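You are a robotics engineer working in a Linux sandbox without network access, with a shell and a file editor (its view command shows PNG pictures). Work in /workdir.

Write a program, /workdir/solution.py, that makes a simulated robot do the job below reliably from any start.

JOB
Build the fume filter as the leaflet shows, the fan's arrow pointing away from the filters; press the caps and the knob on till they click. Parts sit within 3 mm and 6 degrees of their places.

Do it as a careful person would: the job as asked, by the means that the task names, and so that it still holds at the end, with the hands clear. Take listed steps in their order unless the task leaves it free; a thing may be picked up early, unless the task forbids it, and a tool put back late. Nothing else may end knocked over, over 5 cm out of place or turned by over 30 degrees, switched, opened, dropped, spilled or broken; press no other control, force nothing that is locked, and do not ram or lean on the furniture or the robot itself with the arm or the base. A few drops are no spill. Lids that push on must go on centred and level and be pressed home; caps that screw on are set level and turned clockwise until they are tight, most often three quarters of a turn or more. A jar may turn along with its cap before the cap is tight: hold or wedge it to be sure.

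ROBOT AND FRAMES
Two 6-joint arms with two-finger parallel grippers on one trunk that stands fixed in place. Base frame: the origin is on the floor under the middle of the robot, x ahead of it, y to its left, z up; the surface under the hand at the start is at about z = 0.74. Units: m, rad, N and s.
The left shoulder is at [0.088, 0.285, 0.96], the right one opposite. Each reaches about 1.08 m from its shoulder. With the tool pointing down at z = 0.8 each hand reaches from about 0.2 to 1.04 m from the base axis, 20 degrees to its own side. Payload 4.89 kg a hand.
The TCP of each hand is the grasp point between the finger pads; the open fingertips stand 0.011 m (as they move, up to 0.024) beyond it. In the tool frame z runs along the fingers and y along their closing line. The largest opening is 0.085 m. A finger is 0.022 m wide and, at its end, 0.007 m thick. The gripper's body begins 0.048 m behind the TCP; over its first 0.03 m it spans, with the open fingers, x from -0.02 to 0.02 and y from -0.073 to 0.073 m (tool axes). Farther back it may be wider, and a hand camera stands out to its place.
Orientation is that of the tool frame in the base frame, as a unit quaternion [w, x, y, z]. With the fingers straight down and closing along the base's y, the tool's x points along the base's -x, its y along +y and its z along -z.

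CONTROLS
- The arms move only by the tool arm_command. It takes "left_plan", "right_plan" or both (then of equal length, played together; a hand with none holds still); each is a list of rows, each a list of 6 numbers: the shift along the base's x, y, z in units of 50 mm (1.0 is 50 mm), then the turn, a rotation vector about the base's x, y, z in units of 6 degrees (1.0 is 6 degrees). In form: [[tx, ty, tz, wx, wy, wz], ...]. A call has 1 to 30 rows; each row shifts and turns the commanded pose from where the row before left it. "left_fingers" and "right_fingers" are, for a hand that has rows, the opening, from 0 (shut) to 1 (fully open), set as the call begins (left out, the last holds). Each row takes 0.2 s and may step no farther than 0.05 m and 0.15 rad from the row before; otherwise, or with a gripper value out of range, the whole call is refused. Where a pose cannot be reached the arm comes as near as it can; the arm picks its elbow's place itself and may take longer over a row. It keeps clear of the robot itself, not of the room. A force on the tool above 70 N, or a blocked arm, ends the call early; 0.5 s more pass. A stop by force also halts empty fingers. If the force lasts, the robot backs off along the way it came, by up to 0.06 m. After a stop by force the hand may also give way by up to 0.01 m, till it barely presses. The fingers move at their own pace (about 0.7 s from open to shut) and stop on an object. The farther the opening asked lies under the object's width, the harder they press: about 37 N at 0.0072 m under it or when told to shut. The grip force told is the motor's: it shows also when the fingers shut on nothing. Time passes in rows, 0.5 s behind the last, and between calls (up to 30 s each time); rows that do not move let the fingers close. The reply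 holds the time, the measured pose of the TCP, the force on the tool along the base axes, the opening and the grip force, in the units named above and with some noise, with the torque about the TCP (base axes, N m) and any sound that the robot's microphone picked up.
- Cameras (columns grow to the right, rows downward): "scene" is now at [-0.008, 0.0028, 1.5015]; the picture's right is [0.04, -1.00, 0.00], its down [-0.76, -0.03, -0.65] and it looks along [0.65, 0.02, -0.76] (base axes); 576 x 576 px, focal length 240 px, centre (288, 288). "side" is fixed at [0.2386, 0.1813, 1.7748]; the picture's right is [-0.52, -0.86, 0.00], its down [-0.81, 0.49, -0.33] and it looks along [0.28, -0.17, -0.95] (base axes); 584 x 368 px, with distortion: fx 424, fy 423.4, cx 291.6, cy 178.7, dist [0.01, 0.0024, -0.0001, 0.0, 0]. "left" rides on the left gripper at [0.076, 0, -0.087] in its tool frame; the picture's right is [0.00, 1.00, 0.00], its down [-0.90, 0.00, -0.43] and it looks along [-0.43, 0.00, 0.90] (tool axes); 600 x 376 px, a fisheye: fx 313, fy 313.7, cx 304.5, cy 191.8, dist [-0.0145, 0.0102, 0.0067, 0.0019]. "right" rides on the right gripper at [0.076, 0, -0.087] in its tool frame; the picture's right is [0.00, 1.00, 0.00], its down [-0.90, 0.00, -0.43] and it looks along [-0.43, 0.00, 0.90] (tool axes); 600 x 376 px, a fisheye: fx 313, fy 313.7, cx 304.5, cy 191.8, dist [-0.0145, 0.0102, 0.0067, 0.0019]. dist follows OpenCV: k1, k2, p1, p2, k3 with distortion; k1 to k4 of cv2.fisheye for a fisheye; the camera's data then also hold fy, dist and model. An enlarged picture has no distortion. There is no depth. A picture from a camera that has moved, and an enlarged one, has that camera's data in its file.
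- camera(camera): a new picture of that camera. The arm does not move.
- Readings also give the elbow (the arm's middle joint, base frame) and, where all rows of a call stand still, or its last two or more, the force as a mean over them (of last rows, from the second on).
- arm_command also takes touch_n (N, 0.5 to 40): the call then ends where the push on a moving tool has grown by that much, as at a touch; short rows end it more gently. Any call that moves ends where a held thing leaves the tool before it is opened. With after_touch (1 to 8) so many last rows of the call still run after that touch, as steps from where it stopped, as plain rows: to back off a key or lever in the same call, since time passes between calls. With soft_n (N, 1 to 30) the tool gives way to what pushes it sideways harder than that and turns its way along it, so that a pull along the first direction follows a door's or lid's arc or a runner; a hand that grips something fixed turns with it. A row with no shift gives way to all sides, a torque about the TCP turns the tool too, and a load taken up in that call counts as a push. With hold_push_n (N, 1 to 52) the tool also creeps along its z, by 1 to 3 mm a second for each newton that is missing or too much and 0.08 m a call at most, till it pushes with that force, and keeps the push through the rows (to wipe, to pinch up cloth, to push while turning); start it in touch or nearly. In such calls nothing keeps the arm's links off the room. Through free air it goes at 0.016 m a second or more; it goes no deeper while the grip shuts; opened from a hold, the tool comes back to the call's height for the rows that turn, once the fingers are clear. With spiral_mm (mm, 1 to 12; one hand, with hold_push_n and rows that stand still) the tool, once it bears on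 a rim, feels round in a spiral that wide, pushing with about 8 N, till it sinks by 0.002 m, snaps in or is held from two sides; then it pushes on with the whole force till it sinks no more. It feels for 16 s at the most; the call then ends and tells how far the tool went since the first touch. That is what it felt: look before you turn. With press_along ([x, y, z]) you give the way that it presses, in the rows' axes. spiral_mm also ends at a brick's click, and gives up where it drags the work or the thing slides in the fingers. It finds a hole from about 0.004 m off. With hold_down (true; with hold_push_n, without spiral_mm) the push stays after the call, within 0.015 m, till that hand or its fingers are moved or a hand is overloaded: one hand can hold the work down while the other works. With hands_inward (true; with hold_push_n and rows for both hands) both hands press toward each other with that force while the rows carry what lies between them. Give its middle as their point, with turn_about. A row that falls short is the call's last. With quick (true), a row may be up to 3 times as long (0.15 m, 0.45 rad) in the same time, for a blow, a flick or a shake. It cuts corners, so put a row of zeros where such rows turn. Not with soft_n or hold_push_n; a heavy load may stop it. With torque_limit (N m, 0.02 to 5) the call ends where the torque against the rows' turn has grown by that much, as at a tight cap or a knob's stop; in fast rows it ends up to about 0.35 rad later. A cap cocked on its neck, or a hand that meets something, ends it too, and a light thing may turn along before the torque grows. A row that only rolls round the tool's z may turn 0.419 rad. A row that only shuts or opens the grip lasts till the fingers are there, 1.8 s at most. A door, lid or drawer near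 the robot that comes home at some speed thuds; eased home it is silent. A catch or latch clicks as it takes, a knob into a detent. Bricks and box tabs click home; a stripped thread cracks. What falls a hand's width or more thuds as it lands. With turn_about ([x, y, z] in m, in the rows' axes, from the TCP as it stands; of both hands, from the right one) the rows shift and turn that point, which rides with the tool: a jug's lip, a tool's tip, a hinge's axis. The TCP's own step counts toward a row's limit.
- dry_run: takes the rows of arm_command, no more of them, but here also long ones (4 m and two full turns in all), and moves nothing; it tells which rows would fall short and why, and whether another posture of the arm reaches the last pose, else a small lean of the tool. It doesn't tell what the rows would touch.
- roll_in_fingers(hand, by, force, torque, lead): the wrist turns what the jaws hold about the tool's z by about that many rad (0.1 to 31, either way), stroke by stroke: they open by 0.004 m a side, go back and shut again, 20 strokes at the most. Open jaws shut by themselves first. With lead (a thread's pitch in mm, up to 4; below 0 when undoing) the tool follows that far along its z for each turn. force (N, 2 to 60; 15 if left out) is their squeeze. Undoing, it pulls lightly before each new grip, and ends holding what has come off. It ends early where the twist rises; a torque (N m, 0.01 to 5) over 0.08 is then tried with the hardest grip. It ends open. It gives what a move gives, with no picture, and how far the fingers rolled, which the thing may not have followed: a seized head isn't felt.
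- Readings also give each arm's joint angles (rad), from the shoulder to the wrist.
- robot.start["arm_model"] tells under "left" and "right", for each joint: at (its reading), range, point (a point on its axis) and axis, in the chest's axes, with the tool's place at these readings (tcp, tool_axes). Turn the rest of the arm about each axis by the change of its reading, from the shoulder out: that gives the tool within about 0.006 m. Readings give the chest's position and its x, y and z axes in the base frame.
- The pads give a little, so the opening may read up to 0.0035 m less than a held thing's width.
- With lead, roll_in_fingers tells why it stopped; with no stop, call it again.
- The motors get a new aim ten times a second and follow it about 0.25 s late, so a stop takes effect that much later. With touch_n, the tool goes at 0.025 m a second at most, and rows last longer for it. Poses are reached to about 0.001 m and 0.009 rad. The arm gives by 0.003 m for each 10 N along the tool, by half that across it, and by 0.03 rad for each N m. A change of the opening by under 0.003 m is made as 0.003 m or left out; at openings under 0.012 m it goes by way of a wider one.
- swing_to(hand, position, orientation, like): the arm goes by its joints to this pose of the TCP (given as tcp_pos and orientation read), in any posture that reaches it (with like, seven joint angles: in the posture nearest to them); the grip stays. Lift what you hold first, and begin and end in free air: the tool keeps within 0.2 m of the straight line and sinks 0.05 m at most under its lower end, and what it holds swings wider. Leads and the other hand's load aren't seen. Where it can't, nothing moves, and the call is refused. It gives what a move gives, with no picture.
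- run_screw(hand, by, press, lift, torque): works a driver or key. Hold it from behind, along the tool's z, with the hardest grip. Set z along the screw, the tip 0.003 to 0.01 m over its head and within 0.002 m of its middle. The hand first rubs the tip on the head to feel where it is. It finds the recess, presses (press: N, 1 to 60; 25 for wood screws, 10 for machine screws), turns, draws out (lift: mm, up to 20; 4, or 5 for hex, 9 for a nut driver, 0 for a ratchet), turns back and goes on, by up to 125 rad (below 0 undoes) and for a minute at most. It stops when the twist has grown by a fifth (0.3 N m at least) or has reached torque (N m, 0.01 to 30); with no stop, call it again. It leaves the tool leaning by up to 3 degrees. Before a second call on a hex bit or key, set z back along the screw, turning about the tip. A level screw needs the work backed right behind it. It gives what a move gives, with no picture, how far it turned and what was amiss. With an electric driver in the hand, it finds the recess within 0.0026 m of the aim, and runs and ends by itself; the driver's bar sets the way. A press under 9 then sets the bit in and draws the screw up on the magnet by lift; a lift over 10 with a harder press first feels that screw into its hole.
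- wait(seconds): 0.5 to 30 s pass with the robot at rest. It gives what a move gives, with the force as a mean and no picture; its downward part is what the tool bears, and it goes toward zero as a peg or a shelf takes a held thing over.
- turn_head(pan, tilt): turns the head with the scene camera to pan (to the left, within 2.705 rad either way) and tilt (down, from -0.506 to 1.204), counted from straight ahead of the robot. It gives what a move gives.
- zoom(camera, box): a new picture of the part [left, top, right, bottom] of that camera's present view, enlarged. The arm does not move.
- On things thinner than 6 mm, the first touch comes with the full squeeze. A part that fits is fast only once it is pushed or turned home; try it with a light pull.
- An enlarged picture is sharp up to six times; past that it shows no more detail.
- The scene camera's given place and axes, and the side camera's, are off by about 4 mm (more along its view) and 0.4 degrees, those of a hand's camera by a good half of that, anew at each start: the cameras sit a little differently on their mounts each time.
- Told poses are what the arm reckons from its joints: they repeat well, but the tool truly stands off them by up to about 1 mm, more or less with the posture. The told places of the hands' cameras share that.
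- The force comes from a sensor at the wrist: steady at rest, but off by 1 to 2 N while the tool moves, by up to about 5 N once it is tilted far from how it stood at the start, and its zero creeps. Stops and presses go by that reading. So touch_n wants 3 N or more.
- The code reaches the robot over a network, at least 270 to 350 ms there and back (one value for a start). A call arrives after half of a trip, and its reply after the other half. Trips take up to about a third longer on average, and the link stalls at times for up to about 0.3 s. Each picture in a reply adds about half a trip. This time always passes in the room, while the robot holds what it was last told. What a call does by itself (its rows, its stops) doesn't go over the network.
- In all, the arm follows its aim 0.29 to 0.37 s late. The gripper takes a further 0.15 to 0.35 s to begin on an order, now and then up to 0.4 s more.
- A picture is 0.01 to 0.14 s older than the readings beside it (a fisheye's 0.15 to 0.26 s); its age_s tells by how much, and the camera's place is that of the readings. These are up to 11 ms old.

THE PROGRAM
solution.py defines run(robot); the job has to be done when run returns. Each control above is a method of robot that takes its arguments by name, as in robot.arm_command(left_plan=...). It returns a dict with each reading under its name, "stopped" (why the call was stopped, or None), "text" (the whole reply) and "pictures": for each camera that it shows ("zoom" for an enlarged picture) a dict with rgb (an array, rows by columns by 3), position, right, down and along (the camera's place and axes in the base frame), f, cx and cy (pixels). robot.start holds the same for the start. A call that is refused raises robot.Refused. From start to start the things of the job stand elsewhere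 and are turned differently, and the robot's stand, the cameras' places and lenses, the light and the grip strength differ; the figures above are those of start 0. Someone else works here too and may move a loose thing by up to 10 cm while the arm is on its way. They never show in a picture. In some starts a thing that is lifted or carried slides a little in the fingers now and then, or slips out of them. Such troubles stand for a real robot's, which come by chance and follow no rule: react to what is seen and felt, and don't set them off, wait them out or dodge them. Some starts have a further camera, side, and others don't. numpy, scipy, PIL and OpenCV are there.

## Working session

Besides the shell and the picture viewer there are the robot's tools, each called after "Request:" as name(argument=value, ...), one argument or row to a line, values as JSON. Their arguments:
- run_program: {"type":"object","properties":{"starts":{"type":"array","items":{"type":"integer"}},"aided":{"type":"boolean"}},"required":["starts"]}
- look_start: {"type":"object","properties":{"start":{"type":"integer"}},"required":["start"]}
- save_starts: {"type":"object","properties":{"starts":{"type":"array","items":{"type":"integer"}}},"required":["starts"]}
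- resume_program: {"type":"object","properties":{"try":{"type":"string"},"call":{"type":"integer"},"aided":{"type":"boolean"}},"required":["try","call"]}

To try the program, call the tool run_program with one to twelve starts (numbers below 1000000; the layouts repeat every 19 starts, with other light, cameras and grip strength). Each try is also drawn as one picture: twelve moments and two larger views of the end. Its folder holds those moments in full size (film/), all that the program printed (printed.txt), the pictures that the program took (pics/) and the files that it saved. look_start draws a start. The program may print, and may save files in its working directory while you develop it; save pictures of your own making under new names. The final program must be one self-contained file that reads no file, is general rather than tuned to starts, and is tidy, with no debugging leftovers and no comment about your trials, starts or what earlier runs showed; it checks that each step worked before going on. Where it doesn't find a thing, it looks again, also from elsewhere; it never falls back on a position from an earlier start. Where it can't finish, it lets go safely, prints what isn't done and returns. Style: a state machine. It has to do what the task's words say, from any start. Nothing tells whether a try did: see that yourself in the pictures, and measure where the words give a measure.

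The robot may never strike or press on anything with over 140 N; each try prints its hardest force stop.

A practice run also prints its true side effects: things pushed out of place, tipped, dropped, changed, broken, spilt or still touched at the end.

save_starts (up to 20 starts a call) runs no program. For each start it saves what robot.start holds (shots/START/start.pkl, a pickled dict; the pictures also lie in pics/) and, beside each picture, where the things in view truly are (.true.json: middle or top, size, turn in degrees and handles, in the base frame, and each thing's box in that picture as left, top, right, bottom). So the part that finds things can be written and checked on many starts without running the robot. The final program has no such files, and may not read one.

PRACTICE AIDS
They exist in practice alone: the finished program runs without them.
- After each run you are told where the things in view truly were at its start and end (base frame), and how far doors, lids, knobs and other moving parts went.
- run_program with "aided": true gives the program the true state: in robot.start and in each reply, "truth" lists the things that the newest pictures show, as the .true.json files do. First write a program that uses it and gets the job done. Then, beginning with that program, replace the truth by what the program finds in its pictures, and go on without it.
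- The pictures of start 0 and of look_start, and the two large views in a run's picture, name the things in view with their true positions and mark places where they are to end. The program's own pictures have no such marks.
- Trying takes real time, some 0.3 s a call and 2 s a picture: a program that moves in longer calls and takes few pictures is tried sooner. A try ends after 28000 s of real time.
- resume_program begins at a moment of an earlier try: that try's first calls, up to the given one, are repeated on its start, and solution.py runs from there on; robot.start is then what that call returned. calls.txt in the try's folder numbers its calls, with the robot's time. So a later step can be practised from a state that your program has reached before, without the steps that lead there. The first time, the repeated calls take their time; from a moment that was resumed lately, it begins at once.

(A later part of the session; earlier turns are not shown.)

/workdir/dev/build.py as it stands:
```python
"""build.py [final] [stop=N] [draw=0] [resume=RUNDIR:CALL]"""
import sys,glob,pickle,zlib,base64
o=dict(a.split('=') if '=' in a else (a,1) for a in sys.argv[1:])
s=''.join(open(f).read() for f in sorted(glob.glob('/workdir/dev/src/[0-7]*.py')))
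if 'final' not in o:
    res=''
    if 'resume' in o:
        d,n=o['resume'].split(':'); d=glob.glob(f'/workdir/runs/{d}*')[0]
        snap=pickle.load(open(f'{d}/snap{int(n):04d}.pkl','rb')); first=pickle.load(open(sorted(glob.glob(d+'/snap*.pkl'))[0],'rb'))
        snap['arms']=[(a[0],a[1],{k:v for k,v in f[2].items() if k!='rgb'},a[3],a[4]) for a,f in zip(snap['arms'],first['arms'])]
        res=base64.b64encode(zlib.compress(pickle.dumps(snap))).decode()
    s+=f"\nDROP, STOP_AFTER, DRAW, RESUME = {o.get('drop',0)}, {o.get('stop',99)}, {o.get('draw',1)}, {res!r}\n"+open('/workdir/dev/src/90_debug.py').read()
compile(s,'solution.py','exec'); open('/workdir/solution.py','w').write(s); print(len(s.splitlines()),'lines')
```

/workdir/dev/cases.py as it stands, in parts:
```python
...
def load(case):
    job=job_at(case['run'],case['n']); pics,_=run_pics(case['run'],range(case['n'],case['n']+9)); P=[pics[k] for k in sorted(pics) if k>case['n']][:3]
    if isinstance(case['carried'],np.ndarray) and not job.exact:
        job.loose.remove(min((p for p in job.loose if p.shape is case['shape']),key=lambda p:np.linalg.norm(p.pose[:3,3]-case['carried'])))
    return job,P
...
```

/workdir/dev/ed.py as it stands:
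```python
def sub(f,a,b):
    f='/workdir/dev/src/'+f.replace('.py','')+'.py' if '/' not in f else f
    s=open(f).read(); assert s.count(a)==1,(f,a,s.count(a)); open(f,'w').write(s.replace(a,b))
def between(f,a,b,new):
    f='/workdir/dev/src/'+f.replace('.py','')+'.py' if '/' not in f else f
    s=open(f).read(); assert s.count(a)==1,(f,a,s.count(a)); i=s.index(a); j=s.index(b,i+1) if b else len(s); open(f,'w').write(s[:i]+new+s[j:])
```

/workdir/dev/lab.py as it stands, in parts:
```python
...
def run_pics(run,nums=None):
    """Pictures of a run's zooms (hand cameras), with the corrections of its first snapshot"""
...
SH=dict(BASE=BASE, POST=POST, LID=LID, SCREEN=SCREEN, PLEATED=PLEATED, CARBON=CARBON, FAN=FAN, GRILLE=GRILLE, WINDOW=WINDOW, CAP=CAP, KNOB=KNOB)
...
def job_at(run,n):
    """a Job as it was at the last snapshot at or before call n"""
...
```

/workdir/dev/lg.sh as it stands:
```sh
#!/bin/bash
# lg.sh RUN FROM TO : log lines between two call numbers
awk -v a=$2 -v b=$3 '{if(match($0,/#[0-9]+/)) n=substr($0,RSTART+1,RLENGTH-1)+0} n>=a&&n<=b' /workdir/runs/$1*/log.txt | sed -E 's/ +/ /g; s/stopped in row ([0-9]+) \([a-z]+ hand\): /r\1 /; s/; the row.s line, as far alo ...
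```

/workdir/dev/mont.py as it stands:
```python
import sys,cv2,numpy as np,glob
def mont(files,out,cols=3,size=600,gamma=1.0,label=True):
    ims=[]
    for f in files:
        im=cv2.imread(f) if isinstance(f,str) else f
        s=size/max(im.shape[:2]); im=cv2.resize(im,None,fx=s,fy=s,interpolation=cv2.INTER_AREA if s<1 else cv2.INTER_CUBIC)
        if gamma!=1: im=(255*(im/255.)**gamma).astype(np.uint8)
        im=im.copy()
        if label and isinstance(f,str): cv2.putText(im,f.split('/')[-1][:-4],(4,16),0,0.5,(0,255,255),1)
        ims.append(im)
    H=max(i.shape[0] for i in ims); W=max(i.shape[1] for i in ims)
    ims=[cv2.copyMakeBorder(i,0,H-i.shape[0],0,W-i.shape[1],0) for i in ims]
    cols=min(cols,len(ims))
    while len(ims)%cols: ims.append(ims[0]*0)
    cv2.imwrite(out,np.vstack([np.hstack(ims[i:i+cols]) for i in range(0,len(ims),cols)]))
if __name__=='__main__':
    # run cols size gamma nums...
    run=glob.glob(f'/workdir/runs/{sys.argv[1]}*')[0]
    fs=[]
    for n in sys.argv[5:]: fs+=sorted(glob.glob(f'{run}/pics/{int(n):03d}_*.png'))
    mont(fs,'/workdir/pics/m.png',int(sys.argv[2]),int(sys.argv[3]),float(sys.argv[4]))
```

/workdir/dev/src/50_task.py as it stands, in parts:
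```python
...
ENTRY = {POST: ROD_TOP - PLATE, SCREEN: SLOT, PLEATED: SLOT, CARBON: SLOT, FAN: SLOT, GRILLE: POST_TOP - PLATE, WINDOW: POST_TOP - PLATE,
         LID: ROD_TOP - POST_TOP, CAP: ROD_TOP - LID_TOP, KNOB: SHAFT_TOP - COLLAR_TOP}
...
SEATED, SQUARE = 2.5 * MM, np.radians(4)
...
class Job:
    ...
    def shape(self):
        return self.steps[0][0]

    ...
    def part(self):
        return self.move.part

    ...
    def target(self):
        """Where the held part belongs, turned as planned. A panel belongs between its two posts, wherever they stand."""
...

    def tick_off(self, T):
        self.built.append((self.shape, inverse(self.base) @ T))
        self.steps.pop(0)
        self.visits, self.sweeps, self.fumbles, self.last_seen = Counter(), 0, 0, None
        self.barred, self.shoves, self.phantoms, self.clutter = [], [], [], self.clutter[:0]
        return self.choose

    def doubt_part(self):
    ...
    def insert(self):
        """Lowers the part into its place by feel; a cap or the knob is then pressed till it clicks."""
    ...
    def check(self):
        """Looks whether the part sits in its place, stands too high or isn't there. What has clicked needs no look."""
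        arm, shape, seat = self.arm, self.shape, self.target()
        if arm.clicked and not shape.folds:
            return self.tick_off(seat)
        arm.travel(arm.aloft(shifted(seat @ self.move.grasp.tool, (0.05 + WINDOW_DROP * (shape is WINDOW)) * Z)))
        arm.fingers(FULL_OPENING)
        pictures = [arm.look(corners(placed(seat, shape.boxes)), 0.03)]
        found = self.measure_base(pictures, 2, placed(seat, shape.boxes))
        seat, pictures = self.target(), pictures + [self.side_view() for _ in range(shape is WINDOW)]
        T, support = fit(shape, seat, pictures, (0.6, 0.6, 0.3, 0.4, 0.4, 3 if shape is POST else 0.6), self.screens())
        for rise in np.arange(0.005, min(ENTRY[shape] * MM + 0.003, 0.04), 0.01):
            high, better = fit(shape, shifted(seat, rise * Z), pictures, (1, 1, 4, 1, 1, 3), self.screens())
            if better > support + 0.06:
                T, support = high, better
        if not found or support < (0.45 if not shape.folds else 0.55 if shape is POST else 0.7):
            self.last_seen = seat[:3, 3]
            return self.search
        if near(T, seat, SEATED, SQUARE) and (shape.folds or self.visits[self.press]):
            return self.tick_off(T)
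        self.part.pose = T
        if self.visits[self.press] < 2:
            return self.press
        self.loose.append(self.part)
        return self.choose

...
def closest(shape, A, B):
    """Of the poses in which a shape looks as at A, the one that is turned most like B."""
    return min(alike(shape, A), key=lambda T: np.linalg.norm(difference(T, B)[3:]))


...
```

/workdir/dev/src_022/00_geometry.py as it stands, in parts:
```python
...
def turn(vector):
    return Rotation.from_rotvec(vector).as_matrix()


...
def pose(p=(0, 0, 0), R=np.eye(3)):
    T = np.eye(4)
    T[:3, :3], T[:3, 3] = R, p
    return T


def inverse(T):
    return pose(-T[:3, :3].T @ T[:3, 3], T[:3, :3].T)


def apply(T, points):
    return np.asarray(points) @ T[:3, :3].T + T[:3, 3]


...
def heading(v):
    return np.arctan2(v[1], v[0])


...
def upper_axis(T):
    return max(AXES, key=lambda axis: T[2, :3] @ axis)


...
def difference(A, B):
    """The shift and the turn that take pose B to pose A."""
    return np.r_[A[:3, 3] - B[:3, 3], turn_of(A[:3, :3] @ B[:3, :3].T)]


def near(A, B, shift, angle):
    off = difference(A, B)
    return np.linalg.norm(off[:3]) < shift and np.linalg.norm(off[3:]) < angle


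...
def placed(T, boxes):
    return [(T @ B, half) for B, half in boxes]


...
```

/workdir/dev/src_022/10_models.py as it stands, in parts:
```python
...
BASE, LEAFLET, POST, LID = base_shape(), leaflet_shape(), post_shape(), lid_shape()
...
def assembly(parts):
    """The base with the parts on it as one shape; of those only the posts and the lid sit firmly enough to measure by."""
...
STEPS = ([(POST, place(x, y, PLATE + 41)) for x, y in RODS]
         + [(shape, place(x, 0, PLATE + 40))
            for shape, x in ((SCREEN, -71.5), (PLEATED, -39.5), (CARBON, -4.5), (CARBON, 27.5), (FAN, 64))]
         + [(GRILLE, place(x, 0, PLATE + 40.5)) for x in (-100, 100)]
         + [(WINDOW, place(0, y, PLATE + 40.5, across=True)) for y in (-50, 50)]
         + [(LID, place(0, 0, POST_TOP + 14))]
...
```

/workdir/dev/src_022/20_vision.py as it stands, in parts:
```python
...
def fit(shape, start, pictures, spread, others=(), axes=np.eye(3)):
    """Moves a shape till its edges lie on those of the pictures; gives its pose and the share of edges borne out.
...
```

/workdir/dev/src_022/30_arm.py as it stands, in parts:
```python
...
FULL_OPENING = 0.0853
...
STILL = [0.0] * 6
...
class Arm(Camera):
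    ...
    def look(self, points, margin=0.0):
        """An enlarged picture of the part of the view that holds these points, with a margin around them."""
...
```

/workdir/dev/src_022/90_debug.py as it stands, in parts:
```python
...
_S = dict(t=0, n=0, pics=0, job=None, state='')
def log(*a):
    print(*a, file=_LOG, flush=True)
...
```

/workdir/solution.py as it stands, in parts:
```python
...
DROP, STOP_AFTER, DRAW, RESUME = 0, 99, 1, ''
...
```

```bash
cd /workdir/dev && cat > t12.py <<'EOF'
from lab import *
rows=[]
for d in sorted(glob.glob('/workdir/runs/01[89]_*')+glob.glob('/workdir/runs/02[0-9]_*')):
    fs=sorted(glob.glob(d+'/snap*.pkl'))
    if not fs: continue
    snap=pickle.load(open(fs[-1],'rb')); out=[]
    for s,T in snap['built']:
        if s=='POST':
            top=apply(T,POST.half*upper_axis(T)); nom=np.sign(T[:2,3])*[.1,.05]
            out.append(np.r_[(T[:2,3]-nom)*1000,(top[:2]-nom)*1000,(np.degrees(heading(T[:3,0]))+45)%90-45])
    rows+=out
    out=np.array(out)
    if len(out) and (np.abs(out[:,2:4]).max()>0.75 or np.abs(out[:,4]).max()>2 or d[-3:] in('185','137','139','133')): print(d[-12:],' | '.join(' '.join('%.1f'%v for v in o) for o in out))
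rows=np.array(rows); print(len(rows),rows.std(0),np.percentile(np.abs(rows),[50,90,99],axis=0))
EOF
./py t12.py; sed -n 100,191p src/10_models.py
```

```text
018_start133 0.1 0.3 -0.0 0.4 -0.2 | -0.4 0.5 -0.3 0.4 -0.2 | 0.1 0.3 -0.0 0.3 0.3 | -0.6 -1.4 -0.4 -1.9 -0.6
018_start137 0.2 0.2 -0.0 0.3 -0.2 | 0.1 -0.1 0.1 -0.1 0.2 | 0.1 0.1 -0.0 0.1 0.1 | -0.1 -1.5 0.2 -1.9 -0.0
018_start139 0.0 0.5 0.1 0.4 0.2 | 0.3 0.1 0.2 0.2 -0.1 | 0.0 -1.2 0.2 -1.6 -0.3 | 0.1 0.2 -0.1 0.1 0.1
018_start142 -0.1 -0.1 -0.2 -0.0 -0.3 | 0.2 0.3 0.2 0.4 0.4 | 0.3 0.3 0.1 0.2 0.3 | -0.7 -1.3 -0.5 -1.7 -0.2
018_start147 0.2 0.2 0.2 0.1 -0.5 | -0.1 -0.2 -0.2 -0.2 0.1 | -0.3 1.2 -0.0 1.6 0.1 | -0.0 1.3 -0.2 1.8 0.1
018_start150 -0.3 -0.1 -0.3 -0.2 0.2 | 0.2 -0.4 0.2 -0.3 0.2 | -0.2 0.0 -0.2 0.1 0.1 | 0.0 -1.0 0.2 -1.7 -0.4
019_start152 0.3 -0.2 0.2 -0.1 -0.2 | -0.6 0.1 -0.4 0.0 -0.1 | 0.0 0.5 -0.2 0.4 -0.1 | -0.0 -1.5 0.2 -2.0 0.0
019_start154 -0.2 -0.0 -0.3 0.0 -0.4 | 0.0 0.4 0.1 0.4 0.2 | -0.1 0.3 -0.3 0.2 -0.2 | -0.0 -1.2 0.1 -1.7 -0.1
019_start163 0.2 -0.1 -0.1 0.1 0.1 | -0.5 -0.3 -0.5 -0.3 -0.1 | -0.0 1.2 -0.3 1.6 -0.3 | -0.2 1.4 -0.0 1.8 0.1
019_start164 0.4 0.0 0.3 0.0 -0.1 | -0.5 0.2 -0.4 0.1 0.3 | -0.1 0.3 -0.3 0.2 0.1 | -0.4 -1.5 -0.1 -2.0 -0.2
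019_start165 -0.3 0.2 -0.0 0.0 -0.0 | -0.1 -0.2 -0.2 -0.2 -0.3 | -0.5 -1.3 -0.3 -1.8 -0.3 | -0.2 0.2 -0.3 0.1 -0.3
019_start169 0.1 0.5 0.2 0.4 0.2 | 0.1 -0.3 0.1 -0.2 0.1 | 0.2 -0.2 0.3 -0.1 0.3 | 0.1 -1.7 0.3 -2.2 -0.1
020_start171 0.0 0.3 -0.1 0.4 -0.1 | -0.5 0.3 -0.4 0.4 0.0 | -0.1 0.3 -0.3 0.2 -0.1 | -0.2 -1.6 0.1 -2.1 -0.2
020_start177 -0.2 0.2 -0.2 0.2 0.1 | 0.5 0.2 0.4 0.3 -0.0 | 0.0 -1.3 0.2 -1.7 -0.2 | 0.3 0.3 0.1 0.2 -0.2
020_start182 0.3 -0.1 0.1 0.1 0.0 | 0.0 -0.3 0.2 -0.4 -0.2 | -0.1 1.2 -0.3 1.6 -0.2 | -0.4 0.9 -0.2 1.3 0.2
020_start185 0.1 0.1 0.1 0.0 0.1 | 0.2 -0.1 -0.0 -0.1 -0.2 | -0.3 -0.2 -0.2 -0.0 0.5 | 0.1 1.5 -0.2 2.0 -0.6
020_start188 -0.3 0.3 -0.2 0.2 0.2 | 0.4 -0.0 0.4 0.1 0.0 | -0.0 0.2 -0.1 0.3 0.0 | 0.1 -1.4 0.3 -1.9 -0.2
020_start190 -0.2 0.2 -0.3 0.2 -0.3 | -0.2 0.5 -0.0 0.5 0.1 | 0.0 0.3 -0.2 0.2 0.1 | -0.0 -1.4 0.2 -1.8 -0.2
022_start193 0.1 -0.0 0.1 -0.0 -0.1 | 0.2 0.2 0.2 0.2 0.4 | 0.2 0.5 -0.0 0.1 0.2 | -0.5 -1.3 -0.3 -1.8 -0.3
022_start196 -0.1 -0.1 -0.0 -0.0 -0.2 | 0.2 0.2 0.2 0.2 -0.3 | 0.1 -1.3 0.3 -1.8 -0.4 | 0.5 0.5 0.3 0.4 0.0
022_start199 0.0 0.3 -0.1 0.4 -0.4 | -0.5 0.4 -0.4 0.4 -0.3 | -0.1 0.2 -0.4 0.1 -0.2 | -0.6 -1.2 -0.4 -1.6 -0.4
022_start200 0.1 -0.2 -0.1 -0.2 0.1 | -0.2 -0.3 -0.2 -0.3 0.4 | -0.1 0.2 -0.3 0.1 0.1 | -0.2 -1.2 -0.1 -1.7 -0.5
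022_start201 0.3 -0.4 -0.0 -0.3 0.2 | -0.4 -0.4 -0.4 -0.4 -0.0 | -0.1 1.1 -0.3 1.5 -0.2 | -0.5 1.1 -0.4 1.5 0.4
022_start202 -0.0 0.2 -0.2 0.2 -0.3 | -0.3 0.4 -0.1 0.3 0.2 | 0.2 0.4 -0.0 0.2 0.2 | -0.1 -1.3 0.1 -1.7 0.0
191 [0.25 0.57 0.22 0.72 0.25] [[0.16 0.25 0.18 0.22 0.18]
 [0.42 1.22 0.36 1.65 0.37]
 [0.57 1.54 0.46 2.04 0.57]]
    """Known by the line where it stands on the table; it leans back from there and faces the robot within 30 degrees."""
    edges = polygon([(0, 210), (0, -210)], 0) + polygon([(0, -210), (0, 210)], 0, colour="wood")
    boxes = [box(z * 0.55 - 20, 320 - z * 0.55, -220, 220, z - 30, z) for z in range(30, 271, 30)]
    return Shape("leaflet", (30, 420, 0), "white", boxes, edges, 6)


def post_shape():
    side = polygon([(5.1, -2.8), (5.1, 2.8)], 41, step=3)
    for z, face in ((41, Z), (-41, -Z)):
        for line in ([(10, -8.7), (10, -3.5)], [(10, 3.5), (10, 8.7)], [(8.3, 3.1), (9.8, 3.1)], [(9.8, -3.1), (8.3, -3.1)],
                     [(5.6, 3.6), (7.2, 5.1)], [(7.2, -5.1), (5.6, -3.6)]):
            side += polygon(line, z, face, step=3)
    side += polygon([(5.1, -2.8), (5.1, 2.8)], -41, -Z, step=3)
    for s in (-1, 1):
        side += straight((10, 3.1 * s, -41), (10, 3.1 * s, 41), X, -s * Y, 14)
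    edges = [row for k in range(4) for row in turned(side, turn(k * np.pi / 2 * Z))] + uprights(0, 0, 10, -41, 41, 1.2)
    edges += ring(0, 0, 41, 2.85, shade=1, colour="black") + ring(0, 0, -41, 2.85, -Z, shade=1, colour="black")
    return Shape("post", (20, 20, 82), "white", [box(-9.7, 9.7, -9.7, 9.7, -41, 41)], edges, 4, True)


def slab_shape(name, size, colour, cut=0, drawing=(), spots=()):
    """A cassette or panel, thin along x; cut is how far its corners are cut off."""
    x, y, z = np.array(size) / 2
    edges = list(drawing)
    for s, t in itertools.product((-1, 1), repeat=2):
        edges += straight((s * x, cut - y, t * z), (s * x, y - cut, t * z), t * Z, s * X)
        edges += straight((s * x, t * y, cut - z), (s * x, t * y, z - cut), t * Y, s * X)
        edges += straight((-x, s * (y - cut), t * z), (x, s * (y - cut), t * z), t * Z, unit(s * Y + t * Z * (cut > 0)), 2.4)
        if cut:
            edges += straight((-x, s * y, t * (z - cut)), (x, s * y, t * (z - cut)), s * Y, unit(s * Y + t * Z), 2.4)
    boxes = [box(-x, x, cut - y, y - cut, -z, z)] + [box(-x, x, -y, y, cut - z, z - cut)] * (cut > 0)
    return Shape(name, size, colour, boxes, edges, 1 if drawing else 2, not drawing, spots)


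def lid_shape():
    edges = frame(-112, 112, -62, 62, -8) + frame(-112, 112, -62, 62, -14, -Z)
    edges += frame(-38, 38, -7, 7, 13.5, Z, 0.7, colour="black", step=4)
    edges += [row for x, y in RODS for row in ring(x, y, -8, 3.4, colour="black")]
    return Shape("lid", (224, 124, 28), "teal", [box(-112, 112, -62, 62, -14, -8), box(-37.5, 37.5, -6.5, 6.5, -8, 13)], edges, 2)


def button_shape(name, radius, height, colour):
    """A knurled cap or knob with a bevelled top and a bore from below."""
    h, inner = height / 2, radius * 0.68
    edges = ring(0, 0, h, radius - 1.35, count=16) + ring(0, 0, h - 1.6, radius - 0.15, count=24)
    edges += ring(0, 0, -h, radius - 0.15, -Z, 24) + uprights(0, 0, radius - 0.1, -h, h - 1.6, radius - 0.1)
    boxes = [B for a in (0, np.pi / 4) for B in placed(pose(R=turn(a * Z)), [box(-inner, inner, -inner, inner, -h, h)])]
    return Shape(name, (2 * radius, 2 * radius, height), colour, boxes, edges, 0)


ARROW = polygon([(-10, -5), (0, -5), (0, -13), (11, 0), (0, 13), (0, 5), (-10, 5), (-10, -5)], 40.2,
                step=4, shade=-1, colour="white")
ARROW_SPOTS = (marks([(-3, 0, 40), (2.3, 7, 40), (2.3, -7, 40)], Z, "white") + marks([(-2.3, 8, 40), (-2.3, -8, 40)], Z, "red")
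               + marks([(0, 0, -40)], -Z, "red") + marks([(0, 43, 0)], Y, "red") + marks([(0, -43, 0)], -Y, "red"))
BASE, LEAFLET, POST, LID = base_shape(), leaflet_shape(), post_shape(), lid_shape()
BOARD = Shape("tray", (320, 270, 9), "wood", [box(-160, 160, -135, 135, -4.5, 4.5)], frame(-159.8, 159.8, -134.8, 134.8, 4.5), 2)
SCREEN = slab_shape("dust screen", (10, 86, 80), "blue")
PLEATED = slab_shape("pleated filter", (22, 86, 80), "white")
CARBON = slab_shape("carbon cassette", (16, 86, 80), "yellow")
FAN = slab_shape("fan", (25, 86, 80), "red", drawing=ARROW, spots=ARROW_SPOTS)
GRILLE = slab_shape("end grille", (5, 88, 81), "teal", 2)
WINDOW = slab_shape("side window", (5, 188, 81), "glass", 2)
CAP = button_shape("cap", 8, 14, "orange")
KNOB = button_shape("knob", 10.9, 17, "white")


def place(x, y, z, across=False):
    return pose(np.array([x, y, z]) * MM, turn(across * np.pi / 2 * Z))


def assembly(parts):
    """The base with the parts on it as one shape; of those only the posts and the lid sit firmly enough to measure by."""
    edges, boxes = list(BASE.edges), list(BASE.boxes)
    for shape, T in parts:
        if shape in (POST, LID):
            edges += [np.r_[row[:3] + T[:3, 3], row[3:]] for row in turned(shape.edges, T[:3, :3])]
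        if shape is not WINDOW:
            boxes += placed(T, shape.boxes)
    return Shape("assembly", BASE.size, BASE.colour, boxes, edges, 1)


# The leaflet's steps: each part and where its middle belongs on the base.
STEPS = ([(POST, place(x, y, PLATE + 41)) for x, y in RODS]
         + [(shape, place(x, 0, PLATE + 40))
            for shape, x in ((SCREEN, -71.5), (PLEATED, -39.5), (CARBON, -4.5), (CARBON, 27.5), (FAN, 64))]
         + [(GRILLE, place(x, 0, PLATE + 40.5)) for x in (-100, 100)]
         + [(WINDOW, place(0, y, PLATE + 40.5, across=True)) for y in (-50, 50)]
         + [(LID, place(0, 0, POST_TOP + 14))]
         + [(CAP, place(x, y, LID_TOP + 7)) for x, y in RODS]
         + [(KNOB, place(*SHAFT, COLLAR_TOP + 8.5))])
```

```bash
cd /workdir && grep -A7 -E "^check \[3 post" runs/022_start202/log.txt | sed -E 's/ +/ /g' | cut -c1-150; ls runs/022_start202/fit01[56]*
```

```text
check [3 post] #159 424s cpu 86 
 #160 426s r 7r [ 598.8 147.5 899.2] F [-0.3 0.4 0. ] o 23.2 
 #161 429s r 5r fingers=1.0 [ 598.8 147.5 899.2] F [-0.2 0.3 -0.2] o 85.2 
 #162 431s r 1r [ 598.8 147.5 899.2] F [ 0.1 0. 0.5] o 85.2 
 fit#163 assembly s=2 q=0.74 [ 1.79 -0.22 0.06 -0.01 0. 0.18]
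 fit#163 post s=0.6 q=0.80 [-1.27 0.11 -0.24 0.31 -0.62 0.01]
 fit#163 post s=1 q=0.83 [-0.76 0.13 -5.97 0.32 -0.88 -0.02]
 fit#163 post s=1 q=0.41 [-0.01 0.09 2.62 0.19 0.19 -0.36]
runs/022_start202/fit0151_assembly1.5.jpg
runs/022_start202/fit0151_post0.6.jpg
runs/022_start202/fit0163_assembly2.jpg
runs/022_start202/fit0163_post0.6.jpg
runs/022_start202/fit0163_post1.jpg
runs/022_start202/fit0166_screen4.jpg
```

```bash
cd /workdir && python3 -c "
import cv2,numpy as np
a=[cv2.imread('runs/022_start202/fit0163_%s.jpg'%n) for n in ('assembly2','post0.6')]
cv2.imwrite('pics/m.png',np.hstack(a))"
```

```text
(no output)
```

View /workdir/pics/m.png

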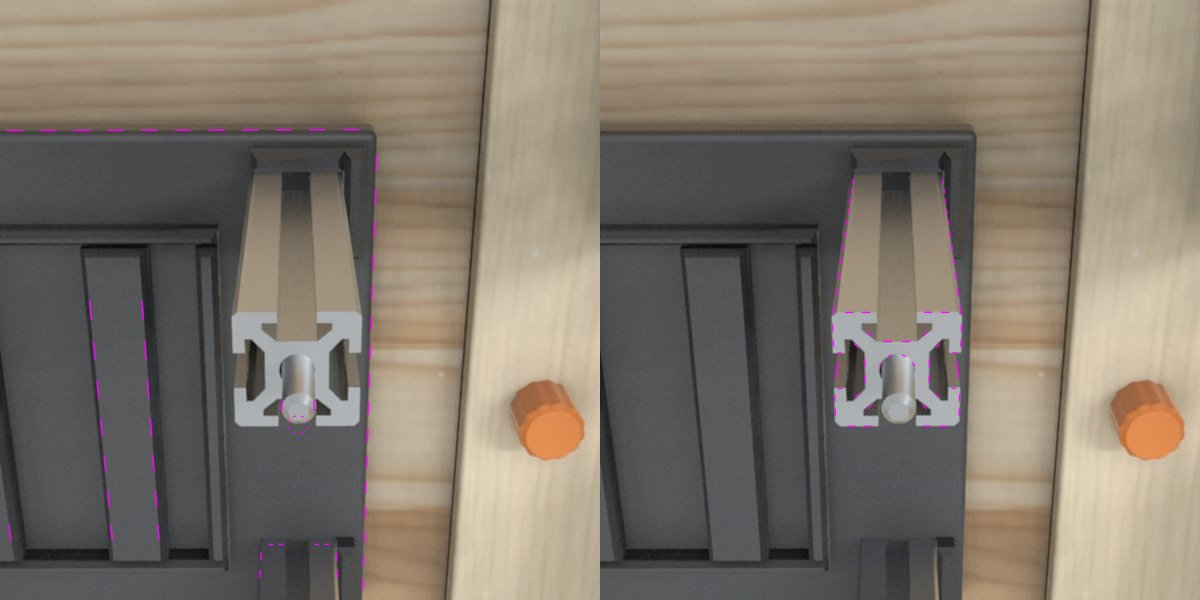

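```bash
cd /workdir/dev && cat > t13.py <<'EOF'
from lab import *
import collections,re
rows=collections.defaultdict(list)
for d in sorted(glob.glob('/workdir/runs/01[89]_*')+glob.glob('/workdir/runs/02[0-9]_*')):
    fs=sorted(glob.glob(d+'/snap*.pkl'))
    if not fs: continue
    snap=pickle.load(open(fs[-1],'rb'))
    for s,T in snap['built']:
        nom=min((K for sh,K in STEPS if sh is SH[s]),key=lambda K:np.linalg.norm(K[:3,3]-T[:3,3]))
        dd=difference(closest(SH[s],T,nom),nom); rows[s].append(np.r_[dd[:3]*1000,np.degrees(dd[3:])])
for s,r in rows.items():
    r=np.array(r); print(s,len(r),'sd',r.std(0),'max',np.abs(r).max(0))
# base fit jumps by state
J=collections.defaultdict(list)
for f in sorted(glob.glob('/workdir/runs/019*/log.txt')+glob.glob('/workdir/runs/02*/log.txt')):
    st=None
    for l in open(f):
        m=re.match(r'(\w+) \[(\d+) ([\w ]+)\]',l)
        if m: st=(m.group(1),m.group(3)); first=True; continue
        m=re.match(r'\s+fit#\d+ assembly s=[\d.]+ q=([\d.]+) \[(.*)\]',l)
        if m and first and st[0] in('align','check'):
            v=[float(x) for x in m.group(2).split()]; J[st].append((np.hypot(v[0],v[1]),abs(v[5]),float(m.group(1)))); first=False
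for k,v in J.items():
    v=np.array(v); print(k,len(v),'shift 50/90/max',np.percentile(v[:,0],[50,90,100]),'yaw',np.percentile(v[:,1],[50,90,100]),'q min',v[:,2].min())
EOF
./py t13.py; sed -n 1,98p src/10_models.py | grep -n "def base_shape" -A32
```

```text
POST 191 sd [0.25 0.57 0.15 0.28 0.22 0.25] max [0.65 1.7  1.56 0.89 0.52 1.56]
SCREEN 47 sd [0.2  0.29 0.05 0.09 0.06 0.12] max [0.41 0.63 0.17 0.29 0.14 0.28]
PLEATED 46 sd [0.24 0.27 0.05 0.09 0.05 0.13] max [0.56 0.53 0.24 0.24 0.12 0.4 ]
CARBON 91 sd [0.24 0.28 0.06 0.07 0.05 0.14] max [0.56 0.58 0.2  0.17 0.17 0.55]
FAN 45 sd [0.26 0.24 0.06 0.1  0.07 0.12] max [0.49 0.61 0.27 0.22 0.25 0.27]
GRILLE 90 sd [0.32 0.46 0.   0.   0.08 0.22] max [0.87 1.16 0.01 0.01 0.21 0.61]
WINDOW 88 sd [0.17 0.41 0.22 0.13 0.11 0.16] max [0.39 1.02 0.93 0.37 0.32 0.46]
LID 44 sd [0.41 0.46 0.14 0.09 0.05 0.15] max [0.89 0.86 0.83 0.22 0.12 0.32]
CAP 175 sd [0. 0. 0. 0. 0. 0.] max [0. 0. 0. 0. 0. 0.]
('align', 'post') 145 shift 50/90/max [0.2  0.35 1.3 ] yaw [0.02 0.06 0.16] q min 0.71
('check', 'post') 143 shift 50/90/max [0.28 1.83 2.71] yaw [0.07 0.16 0.37] q min 0.71
('align', 'dust screen') 35 shift 50/90/max [0.28 0.53 0.67] yaw [0.02 0.07 0.1 ] q min 0.6
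('check', 'dust screen') 35 shift 50/90/max [0.27 0.42 0.73] yaw [0.03 0.06 0.07] q min 0.57
('align', 'pleated filter') 34 shift 50/90/max [0.25 0.46 2.09] yaw [0.04 0.06 0.1 ] q min 0.57
('check', 'pleated filter') 34 shift 50/90/max [0.2  0.47 2.05] yaw [0.02 0.05 0.11] q min 0.58
('align', 'carbon cassette') 67 shift 50/90/max [0.25 0.41 0.56] yaw [0.04 0.06 0.08] q min 0.68
('check', 'carbon cassette') 67 shift 50/90/max [0.2  0.4  1.04] yaw [0.03 0.07 0.1 ] q min 0.63
('align', 'fan') 33 shift 50/90/max [0.24 0.45 0.71] yaw [0.03 0.05 0.08] q min 0.61
('check', 'fan') 33 shift 50/90/max [0.26 0.54 0.67] yaw [0.03 0.06 0.08] q min 0.67
('align', 'end grille') 66 shift 50/90/max [0.2  0.37 0.73] yaw [0.02 0.03 0.06] q min 0.65
('check', 'end grille') 66 shift 50/90/max [0.25 0.54 2.61] yaw [0.03 0.07 0.28] q min 0.63
('align', 'side window') 69 shift 50/90/max [0.19 0.36 0.51] yaw [0.02 0.03 0.05] q min 0.58
('check', 'side window') 66 shift 50/90/max [0.24 0.46 0.66] yaw [0.03 0.08 0.1 ] q min 0.63
('align', 'lid') 33 shift 50/90/max [0.21 0.36 0.4 ] yaw [0.02 0.05 0.06] q min 0.54
('check', 'lid') 33 shift 50/90/max [0.28 0.54 0.71] yaw [0.05 0.12 0.18] q min 0.64
('align', 'cap') 132 shift 50/90/max [0.23 0.4  1.12] yaw [0.02 0.07 0.62] q min 0.55
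('align', 'knob') 33 shift 50/90/max [0.36 0.65 1.14] yaw [0.11 0.27 0.49] q min 0.67
('check', 'cap') 1 shift 50/90/max [2.05 2.05 2.05] yaw [0.16 0.16 0.16] q min 0.69
('check', 'knob') 2 shift 50/90/max [0.45 0.67 0.72] yaw [0.16 0.25 0.27] q min 0.72
83:def base_shape():
84-    edges = frame(-118, 118, -68, 68, PLATE, Z, 1.5) + frame(-118, 118, -68, 68, 0, -Z, 1.5)
85-    edges = [row for row in edges if not (row[1] < -60 * MM and -14 * MM < row[0] < 104 * MM)]
86-    edges += [row for row in frame(-10, 100, -112, -68, 20, Z, 1.5) if row[1] < -72 * MM]
87-    edges += frame(-5, 95, -108, -72, 20.3, shade=-1, colour="white")
88-    edges += ring(*SHAFT, SHAFT_TOP, 2.4) + ring(*SHAFT, COLLAR_TOP, 6, colour="white")
89-    boxes = [box(-117, 117, -67, 67, 0, PLATE - 1), box(-9, 99, -111, -69, 0, 19), RIBS,
90-             box(SHAFT[0] - 2, SHAFT[0] + 2, SHAFT[1] - 2, SHAFT[1] + 2, 20, SHAFT_TOP - 1)]
91-    for x, y in RODS:
92-        edges += uprights(x, y, 2.45, 30, 106, 2.45) + ring(x, y, ROD_TOP, 1.5)
93-        boxes.append(box(x - 1.8, x + 1.8, y - 1.8, y + 1.8, PLATE, ROD_TOP - 1))
94-    for x, s in itertools.product((-58.5, -20.5, 11.5, 43.5), (-1, 1)):
95-        edges += straight((x + 6 * s, -36, 20), (x + 6 * s, 36, 20), Z, s * X, 12, shade=-1)
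96-    return Shape("base", (236, 136, 0), "black", boxes, edges, 1)
97-
98-
```

```bash
cd /workdir/dev && cat > t14.py <<'EOF'
from lab import *
import re
for f in sorted(glob.glob('/workdir/runs/019*/log.txt')+glob.glob('/workdir/runs/02*/log.txt')):
    run=f.split('/')[-2]; st=None; last_align=None; cases=[]
    for l in open(f):
        m=re.match(r'(\w+) \[(\d+) ([\w ]+)\]',l)
        if m: st=(m.group(1),m.group(3)); first=True; continue
        m=re.match(r'\s+fit#(\d+) assembly s=[\d.]+ q=([\d.]+) \[(.*)\]',l)
        if m and first and st[0] in('align','check','carry'):
            v=[float(x) for x in m.group(3).split()]; first=False; n=int(m.group(1))
            if st[0]=='carry': last_carry=n
            elif np.hypot(v[0],v[1])>0.95: cases.append((st,n,last_carry if st[0]=='align' else last_align))
            if st[0]=='align': last_align=n
    for st,n,prev in cases:
        job=job_at(run,prev); P,_=run_pics(run,[prev-1,prev,n-1,n]); A=assembly(job.built)
        B,q=fit(A,job.base,[P[prev]],(3,3,.7,.05,.05,1))
        pics=[P[n]]; oth=placed(B@job.steps[0][1],job.shape.boxes) if st[0]=='check' else ()
        out=[]
        for s in(0.4,2):
            T,s2=fit(A,B,pics,(s,s,.7,.05,.05,s/2.5),oth); out.append('%.2f (%.1f)'%(s2,np.linalg.norm(difference(T,B)[:2])*1000))
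        print(run[4:],st,n,*out,flush=True)
EOF
./py t14.py
```

```text
start152 ('check', 'post') 152 0.77 (0.1) 0.73 (1.9)
start154 ('check', 'post') 146 0.76 (0.4) 0.72 (2.4)
start157 ('align', 'cap') 466 0.60 (0.3) 0.59 (0.7)
start157 ('check', 'cap') 481 0.67 (0.2) 0.69 (1.9)
start163 ('check', 'post') 131 0.80 (0.3) 0.80 (0.3)
start163 ('check', 'post') 158 0.77 (0.2) 0.72 (1.9)
start164 ('align', 'post') 89 0.73 (1.2) 0.76 (1.5)
start164 ('check', 'post') 156 0.76 (0.1) 0.73 (1.9)
start165 ('check', 'post') 122 0.70 (0.3) 0.75 (2.2)
start169 ('check', 'post') 152 0.77 (0.4) 0.71 (1.3)
start169 ('align', 'cap') 553 0.58 (0.1) 0.59 (0.1)
start171 ('check', 'post') 171 0.79 (0.4) 0.74 (2.1)
start177 ('check', 'post') 133 0.70 (0.1) 0.70 (2.1)
start177 ('check', 'end grille') 334 0.65 (0.8) 0.65 (1.0)
start182 ('check', 'post') 153 0.71 (1.1) 0.74 (1.3)
start182 ('check', 'post') 197 0.81 (0.4) 0.72 (1.5)
start182 ('check', 'carbon cassette') 342 0.68 (1.0) 0.67 (1.0)
start185 ('check', 'post') 155 0.78 (0.2) 0.73 (1.8)
start188 ('check', 'post') 185 0.70 (0.7) 0.73 (0.9)
start188 ('align', 'pleated filter') 236 0.51 (0.4) 0.63 (2.2)
start188 ('check', 'pleated filter') 249 0.61 (0.2) 0.65 (2.2)
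start190 ('check', 'post') 168 0.78 (0.0) 0.74 (2.2)
start193 ('check', 'post') 218 0.81 (0.1) 0.74 (2.3)
start193 ('check', 'end grille') 481 0.54 (0.6) 0.60 (2.4)
start193 ('align', 'knob') 762 0.70 (0.6) 0.70 (0.9)
start196 ('check', 'post') 125 0.72 (0.2) 0.73 (2.1)
start196 ('check', 'end grille') 306 0.64 (0.8) 0.63 (1.0)
start199 ('check', 'post') 150 0.82 (0.2) 0.73 (1.9)
start200 ('check', 'post') 144 0.83 (0.1) 0.74 (1.8)
start201 ('check', 'post') 122 0.81 (0.2) 0.81 (0.2)
start201 ('check', 'post') 148 0.81 (0.2) 0.72 (1.7)
start202 ('check', 'post') 163 0.71 (0.2) 0.74 (1.7)
```

```bash
cd /workdir && cat > /tmp/e2.py <<'EOF'
import sys; sys.path.insert(0,'/workdir/dev')
from ed import *
sub('50_task','''    def tick_off(self, T):
        self.built.append((self.shape, inverse(self.base) @ T))
''','''    def tick_off(self, T):
        """Notes the step as done. A post's rod places it better than a picture does, so only its turn is taken as seen."""
        at = inverse(self.base) @ T
        if self.shape is POST:
            at = self.steps[0][1] @ pose(R=turn(heading(at[:3, 0]) * Z))
        self.built.append((self.shape, at))
''')
sub('50_task','''        """Looks whether the part sits in its place, stands too high or isn't there. What has clicked needs no look."""
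        arm, shape, seat = self.arm, self.shape, self.target()
        if arm.clicked and not shape.folds:
            return self.tick_off(seat)
''','''        """Looks whether the part sits in its place, stands too high or isn't there. What has clicked is never taken off again."""
        arm, shape, seat = self.arm, self.shape, self.target()
''')
sub('50_task','''        if not found or support < (0.45 if not shape.folds else 0.55 if shape is POST else 0.7):
            self.last_seen = seat[:3, 3]
            return self.search
        if near(T, seat, SEATED, SQUARE) and (shape.folds or self.visits[self.press]):
            return self.tick_off(T)
        self.part.pose = T
''','''        seen = found and support > (0.45 if not shape.folds else 0.55 if shape is POST else 0.7)
        self.part.pose = T
        if arm.clicked and not shape.folds:
            high = seen and T[2, 3] > seat[2, 3] + SEATED
            return self.press if high and not self.visits[self.press] else self.tick_off(seat)
        if not seen:
            self.last_seen = seat[:3, 3]
            return self.search
        if near(T, seat, SEATED, SQUARE) and (shape.folds or self.visits[self.press]):
            return self.tick_off(T)
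''')
EOF
python3 /tmp/e2.py; dev/lg.sh 022_start195 479 580 190 | grep -v -E "^ (#|settled)" | cut -c1-210 | head -70
```

```text
check [16 cap] #479 1108s cpu 116 
choose [17 cap] #479 1108s cpu 116 
search [17 cap] #479 1108s cpu 116 
 stock [ 736. 284. 739.] new: cap 0.35 [647, 200, 757, -100, -43, -100] gone: [] moved: [('knob', [0, 1, -1, 4, -3, 0])]
choose [17 cap] #485 1121s cpu 120 
inspect [17 cap] #485 1121s cpu 121 
 fit#487 cap s=4 q=0.45 [-1.69 1.04 -2.11 -1.47 1.36 1.4 ]
 merit=0.53
 fit#487 cap s=4 q=0.54 [-1.78 1.01 -0.82 1.44 -1.36 2.84]
 merit=0.13
approach [17 cap] #487 1131s cpu 123 left cost 25.0 final False tilt 45 of cap way [-0.08, -0.227] at [646. 201. 757. -99. -44. -99.]
grip [17 cap] #489 1142s cpu 123 
set_down [17 cap] #492 1148s cpu 123 
 fit#494 cap s=0.6 q=0.52 [ 0.35 0.14 0.32 0.04 0.16 -0.01]
 fit#494 cap s=4 q=0.56 [-1.04 0.04 3.67 0.01 6.21 -0.01]
 fit#494 cap s=4 q=0.50 [-6.53 0.05 -0.53 0.01 5.69 -0.01]
 fit#494 cap s=4 q=0.38 [-3.22 -0.01 0.38 -0. -1.68 0. ]
choose [17 cap] #499 1165s cpu 124 
inspect [17 cap] #499 1165s cpu 124 
 fit#501 cap s=4 q=0.39 [ 4.65 -3.74 1.07 0.53 1.78 -0.15]
 merit=0.46
 fit#501 cap s=4 q=0.47 [ 3.67 -3.36 0.86 0.47 0.92 0.63]
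 merit=0.11
search [17 cap] #501 1170s cpu 125 
 stock [567. -26. 747.] new: cap 0.79 [570, -28, 748, -24, -88, -24] gone: [] moved: [('knob', [-1, 0, 1, -4, 3, 0])]
choose [17 cap] #508 1188s cpu 128 
inspect [17 cap] #509 1198s cpu 130 
 fit#511 cap s=4 q=0.77 [ 0.28 -1.56 0.4 -0.43 -0.79 0.3 ]
 merit=0.90
 fit#511 cap s=4 q=0.70 [ 1.55 -2.31 0.6 -0.5 -0.93 0.45]
 merit=0.16
approach [17 cap] #511 1202s cpu 132 left cost 8.3 final False tilt 45 of cap way [-0.005, 0.004] at [571. -30. 748. -23. -88. -23.]
grip [17 cap] #513 1214s cpu 132 
search [17 cap] #518 1222s cpu 132 
 stock [571. -30. 748.] new: cap 0.70 [572, 31, 748, 93, -50, 93] gone: [] moved: []
choose [17 cap] #525 1240s cpu 136 
inspect [17 cap] #526 1250s cpu 138 
 fit#528 cap s=4 q=0.91 [-0.29 -1.44 0.43 0.12 0.07 -2.03]
 merit=1.07
 fit#528 cap s=4 q=0.59 [-0.32 -1.29 0.27 0.43 0.26 -1.83]
 merit=0.69
approach [17 cap] #528 1255s cpu 140 left cost 11.8 final False tilt 0 of cap way [-0.005, -0.056] at [572. 30. 748. 91. -52. 91.]
grip [17 cap] #530 1267s cpu 140 
set_down [17 cap] #533 1273s cpu 140 
 fit#535 cap s=0.6 q=0.76 [-0.4 -1.22 0. -0.08 -0. -0.03]
 fit#535 cap s=4 q=0.69 [-2.38 -1.04 2.63 -0.07 0.02 -0.05]
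 fit#535 cap s=4 q=0.00 [ 0. 0. 0. 0. 0. 0.]
 fit#535 cap s=4 q=0.23 [-2.53 0.13 -1.7 -0.01 -0.02 0.02]
choose [17 cap] #540 1290s cpu 140 
inspect [17 cap] #540 1290s cpu 142 
 fit#542 cap s=4 q=0.86 [ 0.3 -1.42 0.14 0.61 -0.34 0.26]
 merit=1.02
 fit#542 cap s=4 q=0.69 [ 0.8 -0.49 0.48 -1. 0.56 0.51]
 merit=0.16
approach [17 cap] #542 1296s cpu 144 left cost 8.7 final False tilt 45 of cap way [-0.0, 0.001] at [567. -27. 748. 47. -81. 47.]
grip [17 cap] #546 1313s cpu 144 
set_down [17 cap] #549 1319s cpu 144 
 fit#551 cap s=0.6 q=0.80 [ 2.2 0.11 0.87 0.03 0.09 -0.01]
 fit#551 cap s=4 q=0.73 [ 1.98 0.05 2.49 0.02 4.5 -0.02]
 fit#551 cap s=4 q=0.91 [-1.48 0.18 -5.68 0.04 1.03 -0.03]
 fit#551 cap s=4 q=0.35 [ 4.08 0.16 3.31 0.01 5.56 -0.01]
choose [17 cap] #557 1340s cpu 144 
inspect [17 cap] #558 1346s cpu 145 
 fit#560 cap s=4 q=0.74 [ 2.23 1.12 -0.09 -0.35 0.03 -0.7 ]
 merit=0.87
 fit#560 cap s=4 q=0.71 [ 1.89 0.75 -0.21 -0.24 0.07 -0.51]
 merit=0.17
approach [17 cap] #560 1351s cpu 146 right cost 1.2 final True tilt 0 of cap way [0.081, 0.032] at [569. -25. 747. 0. -0. 44.]
grip [17 cap] #562 1361s cpu 146 
carry [17 cap] #565 1367s cpu 146 
```

```bash
cd /workdir && cat > /tmp/e3.py <<'EOF'
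import sys; sys.path.insert(0,'/workdir/dev')
from ed import *
between('90_debug',"            if DROP and k == 'arm_command'","            rep = getattr(s.r, k)(**kw)",'''            if DROP and k == 'arm_command' and job and job.arm.load and _S.get('drop') is not None and job.arm.name + '_plan' in kw and _S['state'] in _S['when'] and 'hold_push_n' not in kw:
                key = job.arm.name + '_plan'; rows = kw[key]; fk = job.arm.name + '_fingers'; opt = {a: b for a, b in kw.items() if a != key}
                if len(rows) > _S['drop']:
                    n = _S['drop']; _S['drop'] = None; log('    INJECT', _S['state'], n); ins = _S['state'] == 'insert'
                    if n:
                        rep = s.r.arm_command(**{key: rows[:n]}, **opt); _S['n'] += 1
                        if rep['stopped']: return rep
                    m = 0 if ins else 3
                    s.r.arm_command(**{key: (rows[n:n + m] + [STILL] * 3)[:3], fk: min((job.arm.opening + (.0035 if ins else .012)) / FULL_OPENING, 1) if job.arm.opening > .01 else .16}); _S['n'] += 1
                    rep = s.r.arm_command(**{key: [STILL] * 5, fk: 0 if job.arm.opening < .05 else 1})
                    log('    after inject o', round(rep[job.arm.name + '_opening'] * 1000, 1))
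                    if abs(rep[job.arm.name + '_opening'] - job.arm.width) > .003:
                        rep['stopped'] = 'it has left the tool' if rep[job.arm.name + '_opening'] > job.arm.width else 'touch'
                        return rep
                    kw[key] = rows[n + m:] + [STILL]; kw[key] = kw[key][:30]; _S['n'] += 1
                else:
                    _S['drop'] -= len(rows)
''')
between('90_debug',"        _S['drop'] = (3 if","    if DROP and name == 'search'",'''        when = rng.choice(['grip', 'carry', 'align', 'insert'], p=[.05, .25, .25, .45]); long = ENTRY[self.shape] > 20
        _S['when'] = (when,) + ('set_down', 'hand_over') * (when == 'carry')
        rows = dict(grip=(8, 10), carry=(2, 16), align=(1, 14), insert=(0, 26 if long else 14))[when]
        _S['drop'] = int(rng.integers(*rows)) if first and rng.random() < DROP else None
''')
EOF
python3 /tmp/e3.py && python3 dev/build.py drop=0.2 && cp -r dev/src dev/src_023; grep -n "INJECT" dev/sum.py | head
```

```text
2186 lines
```

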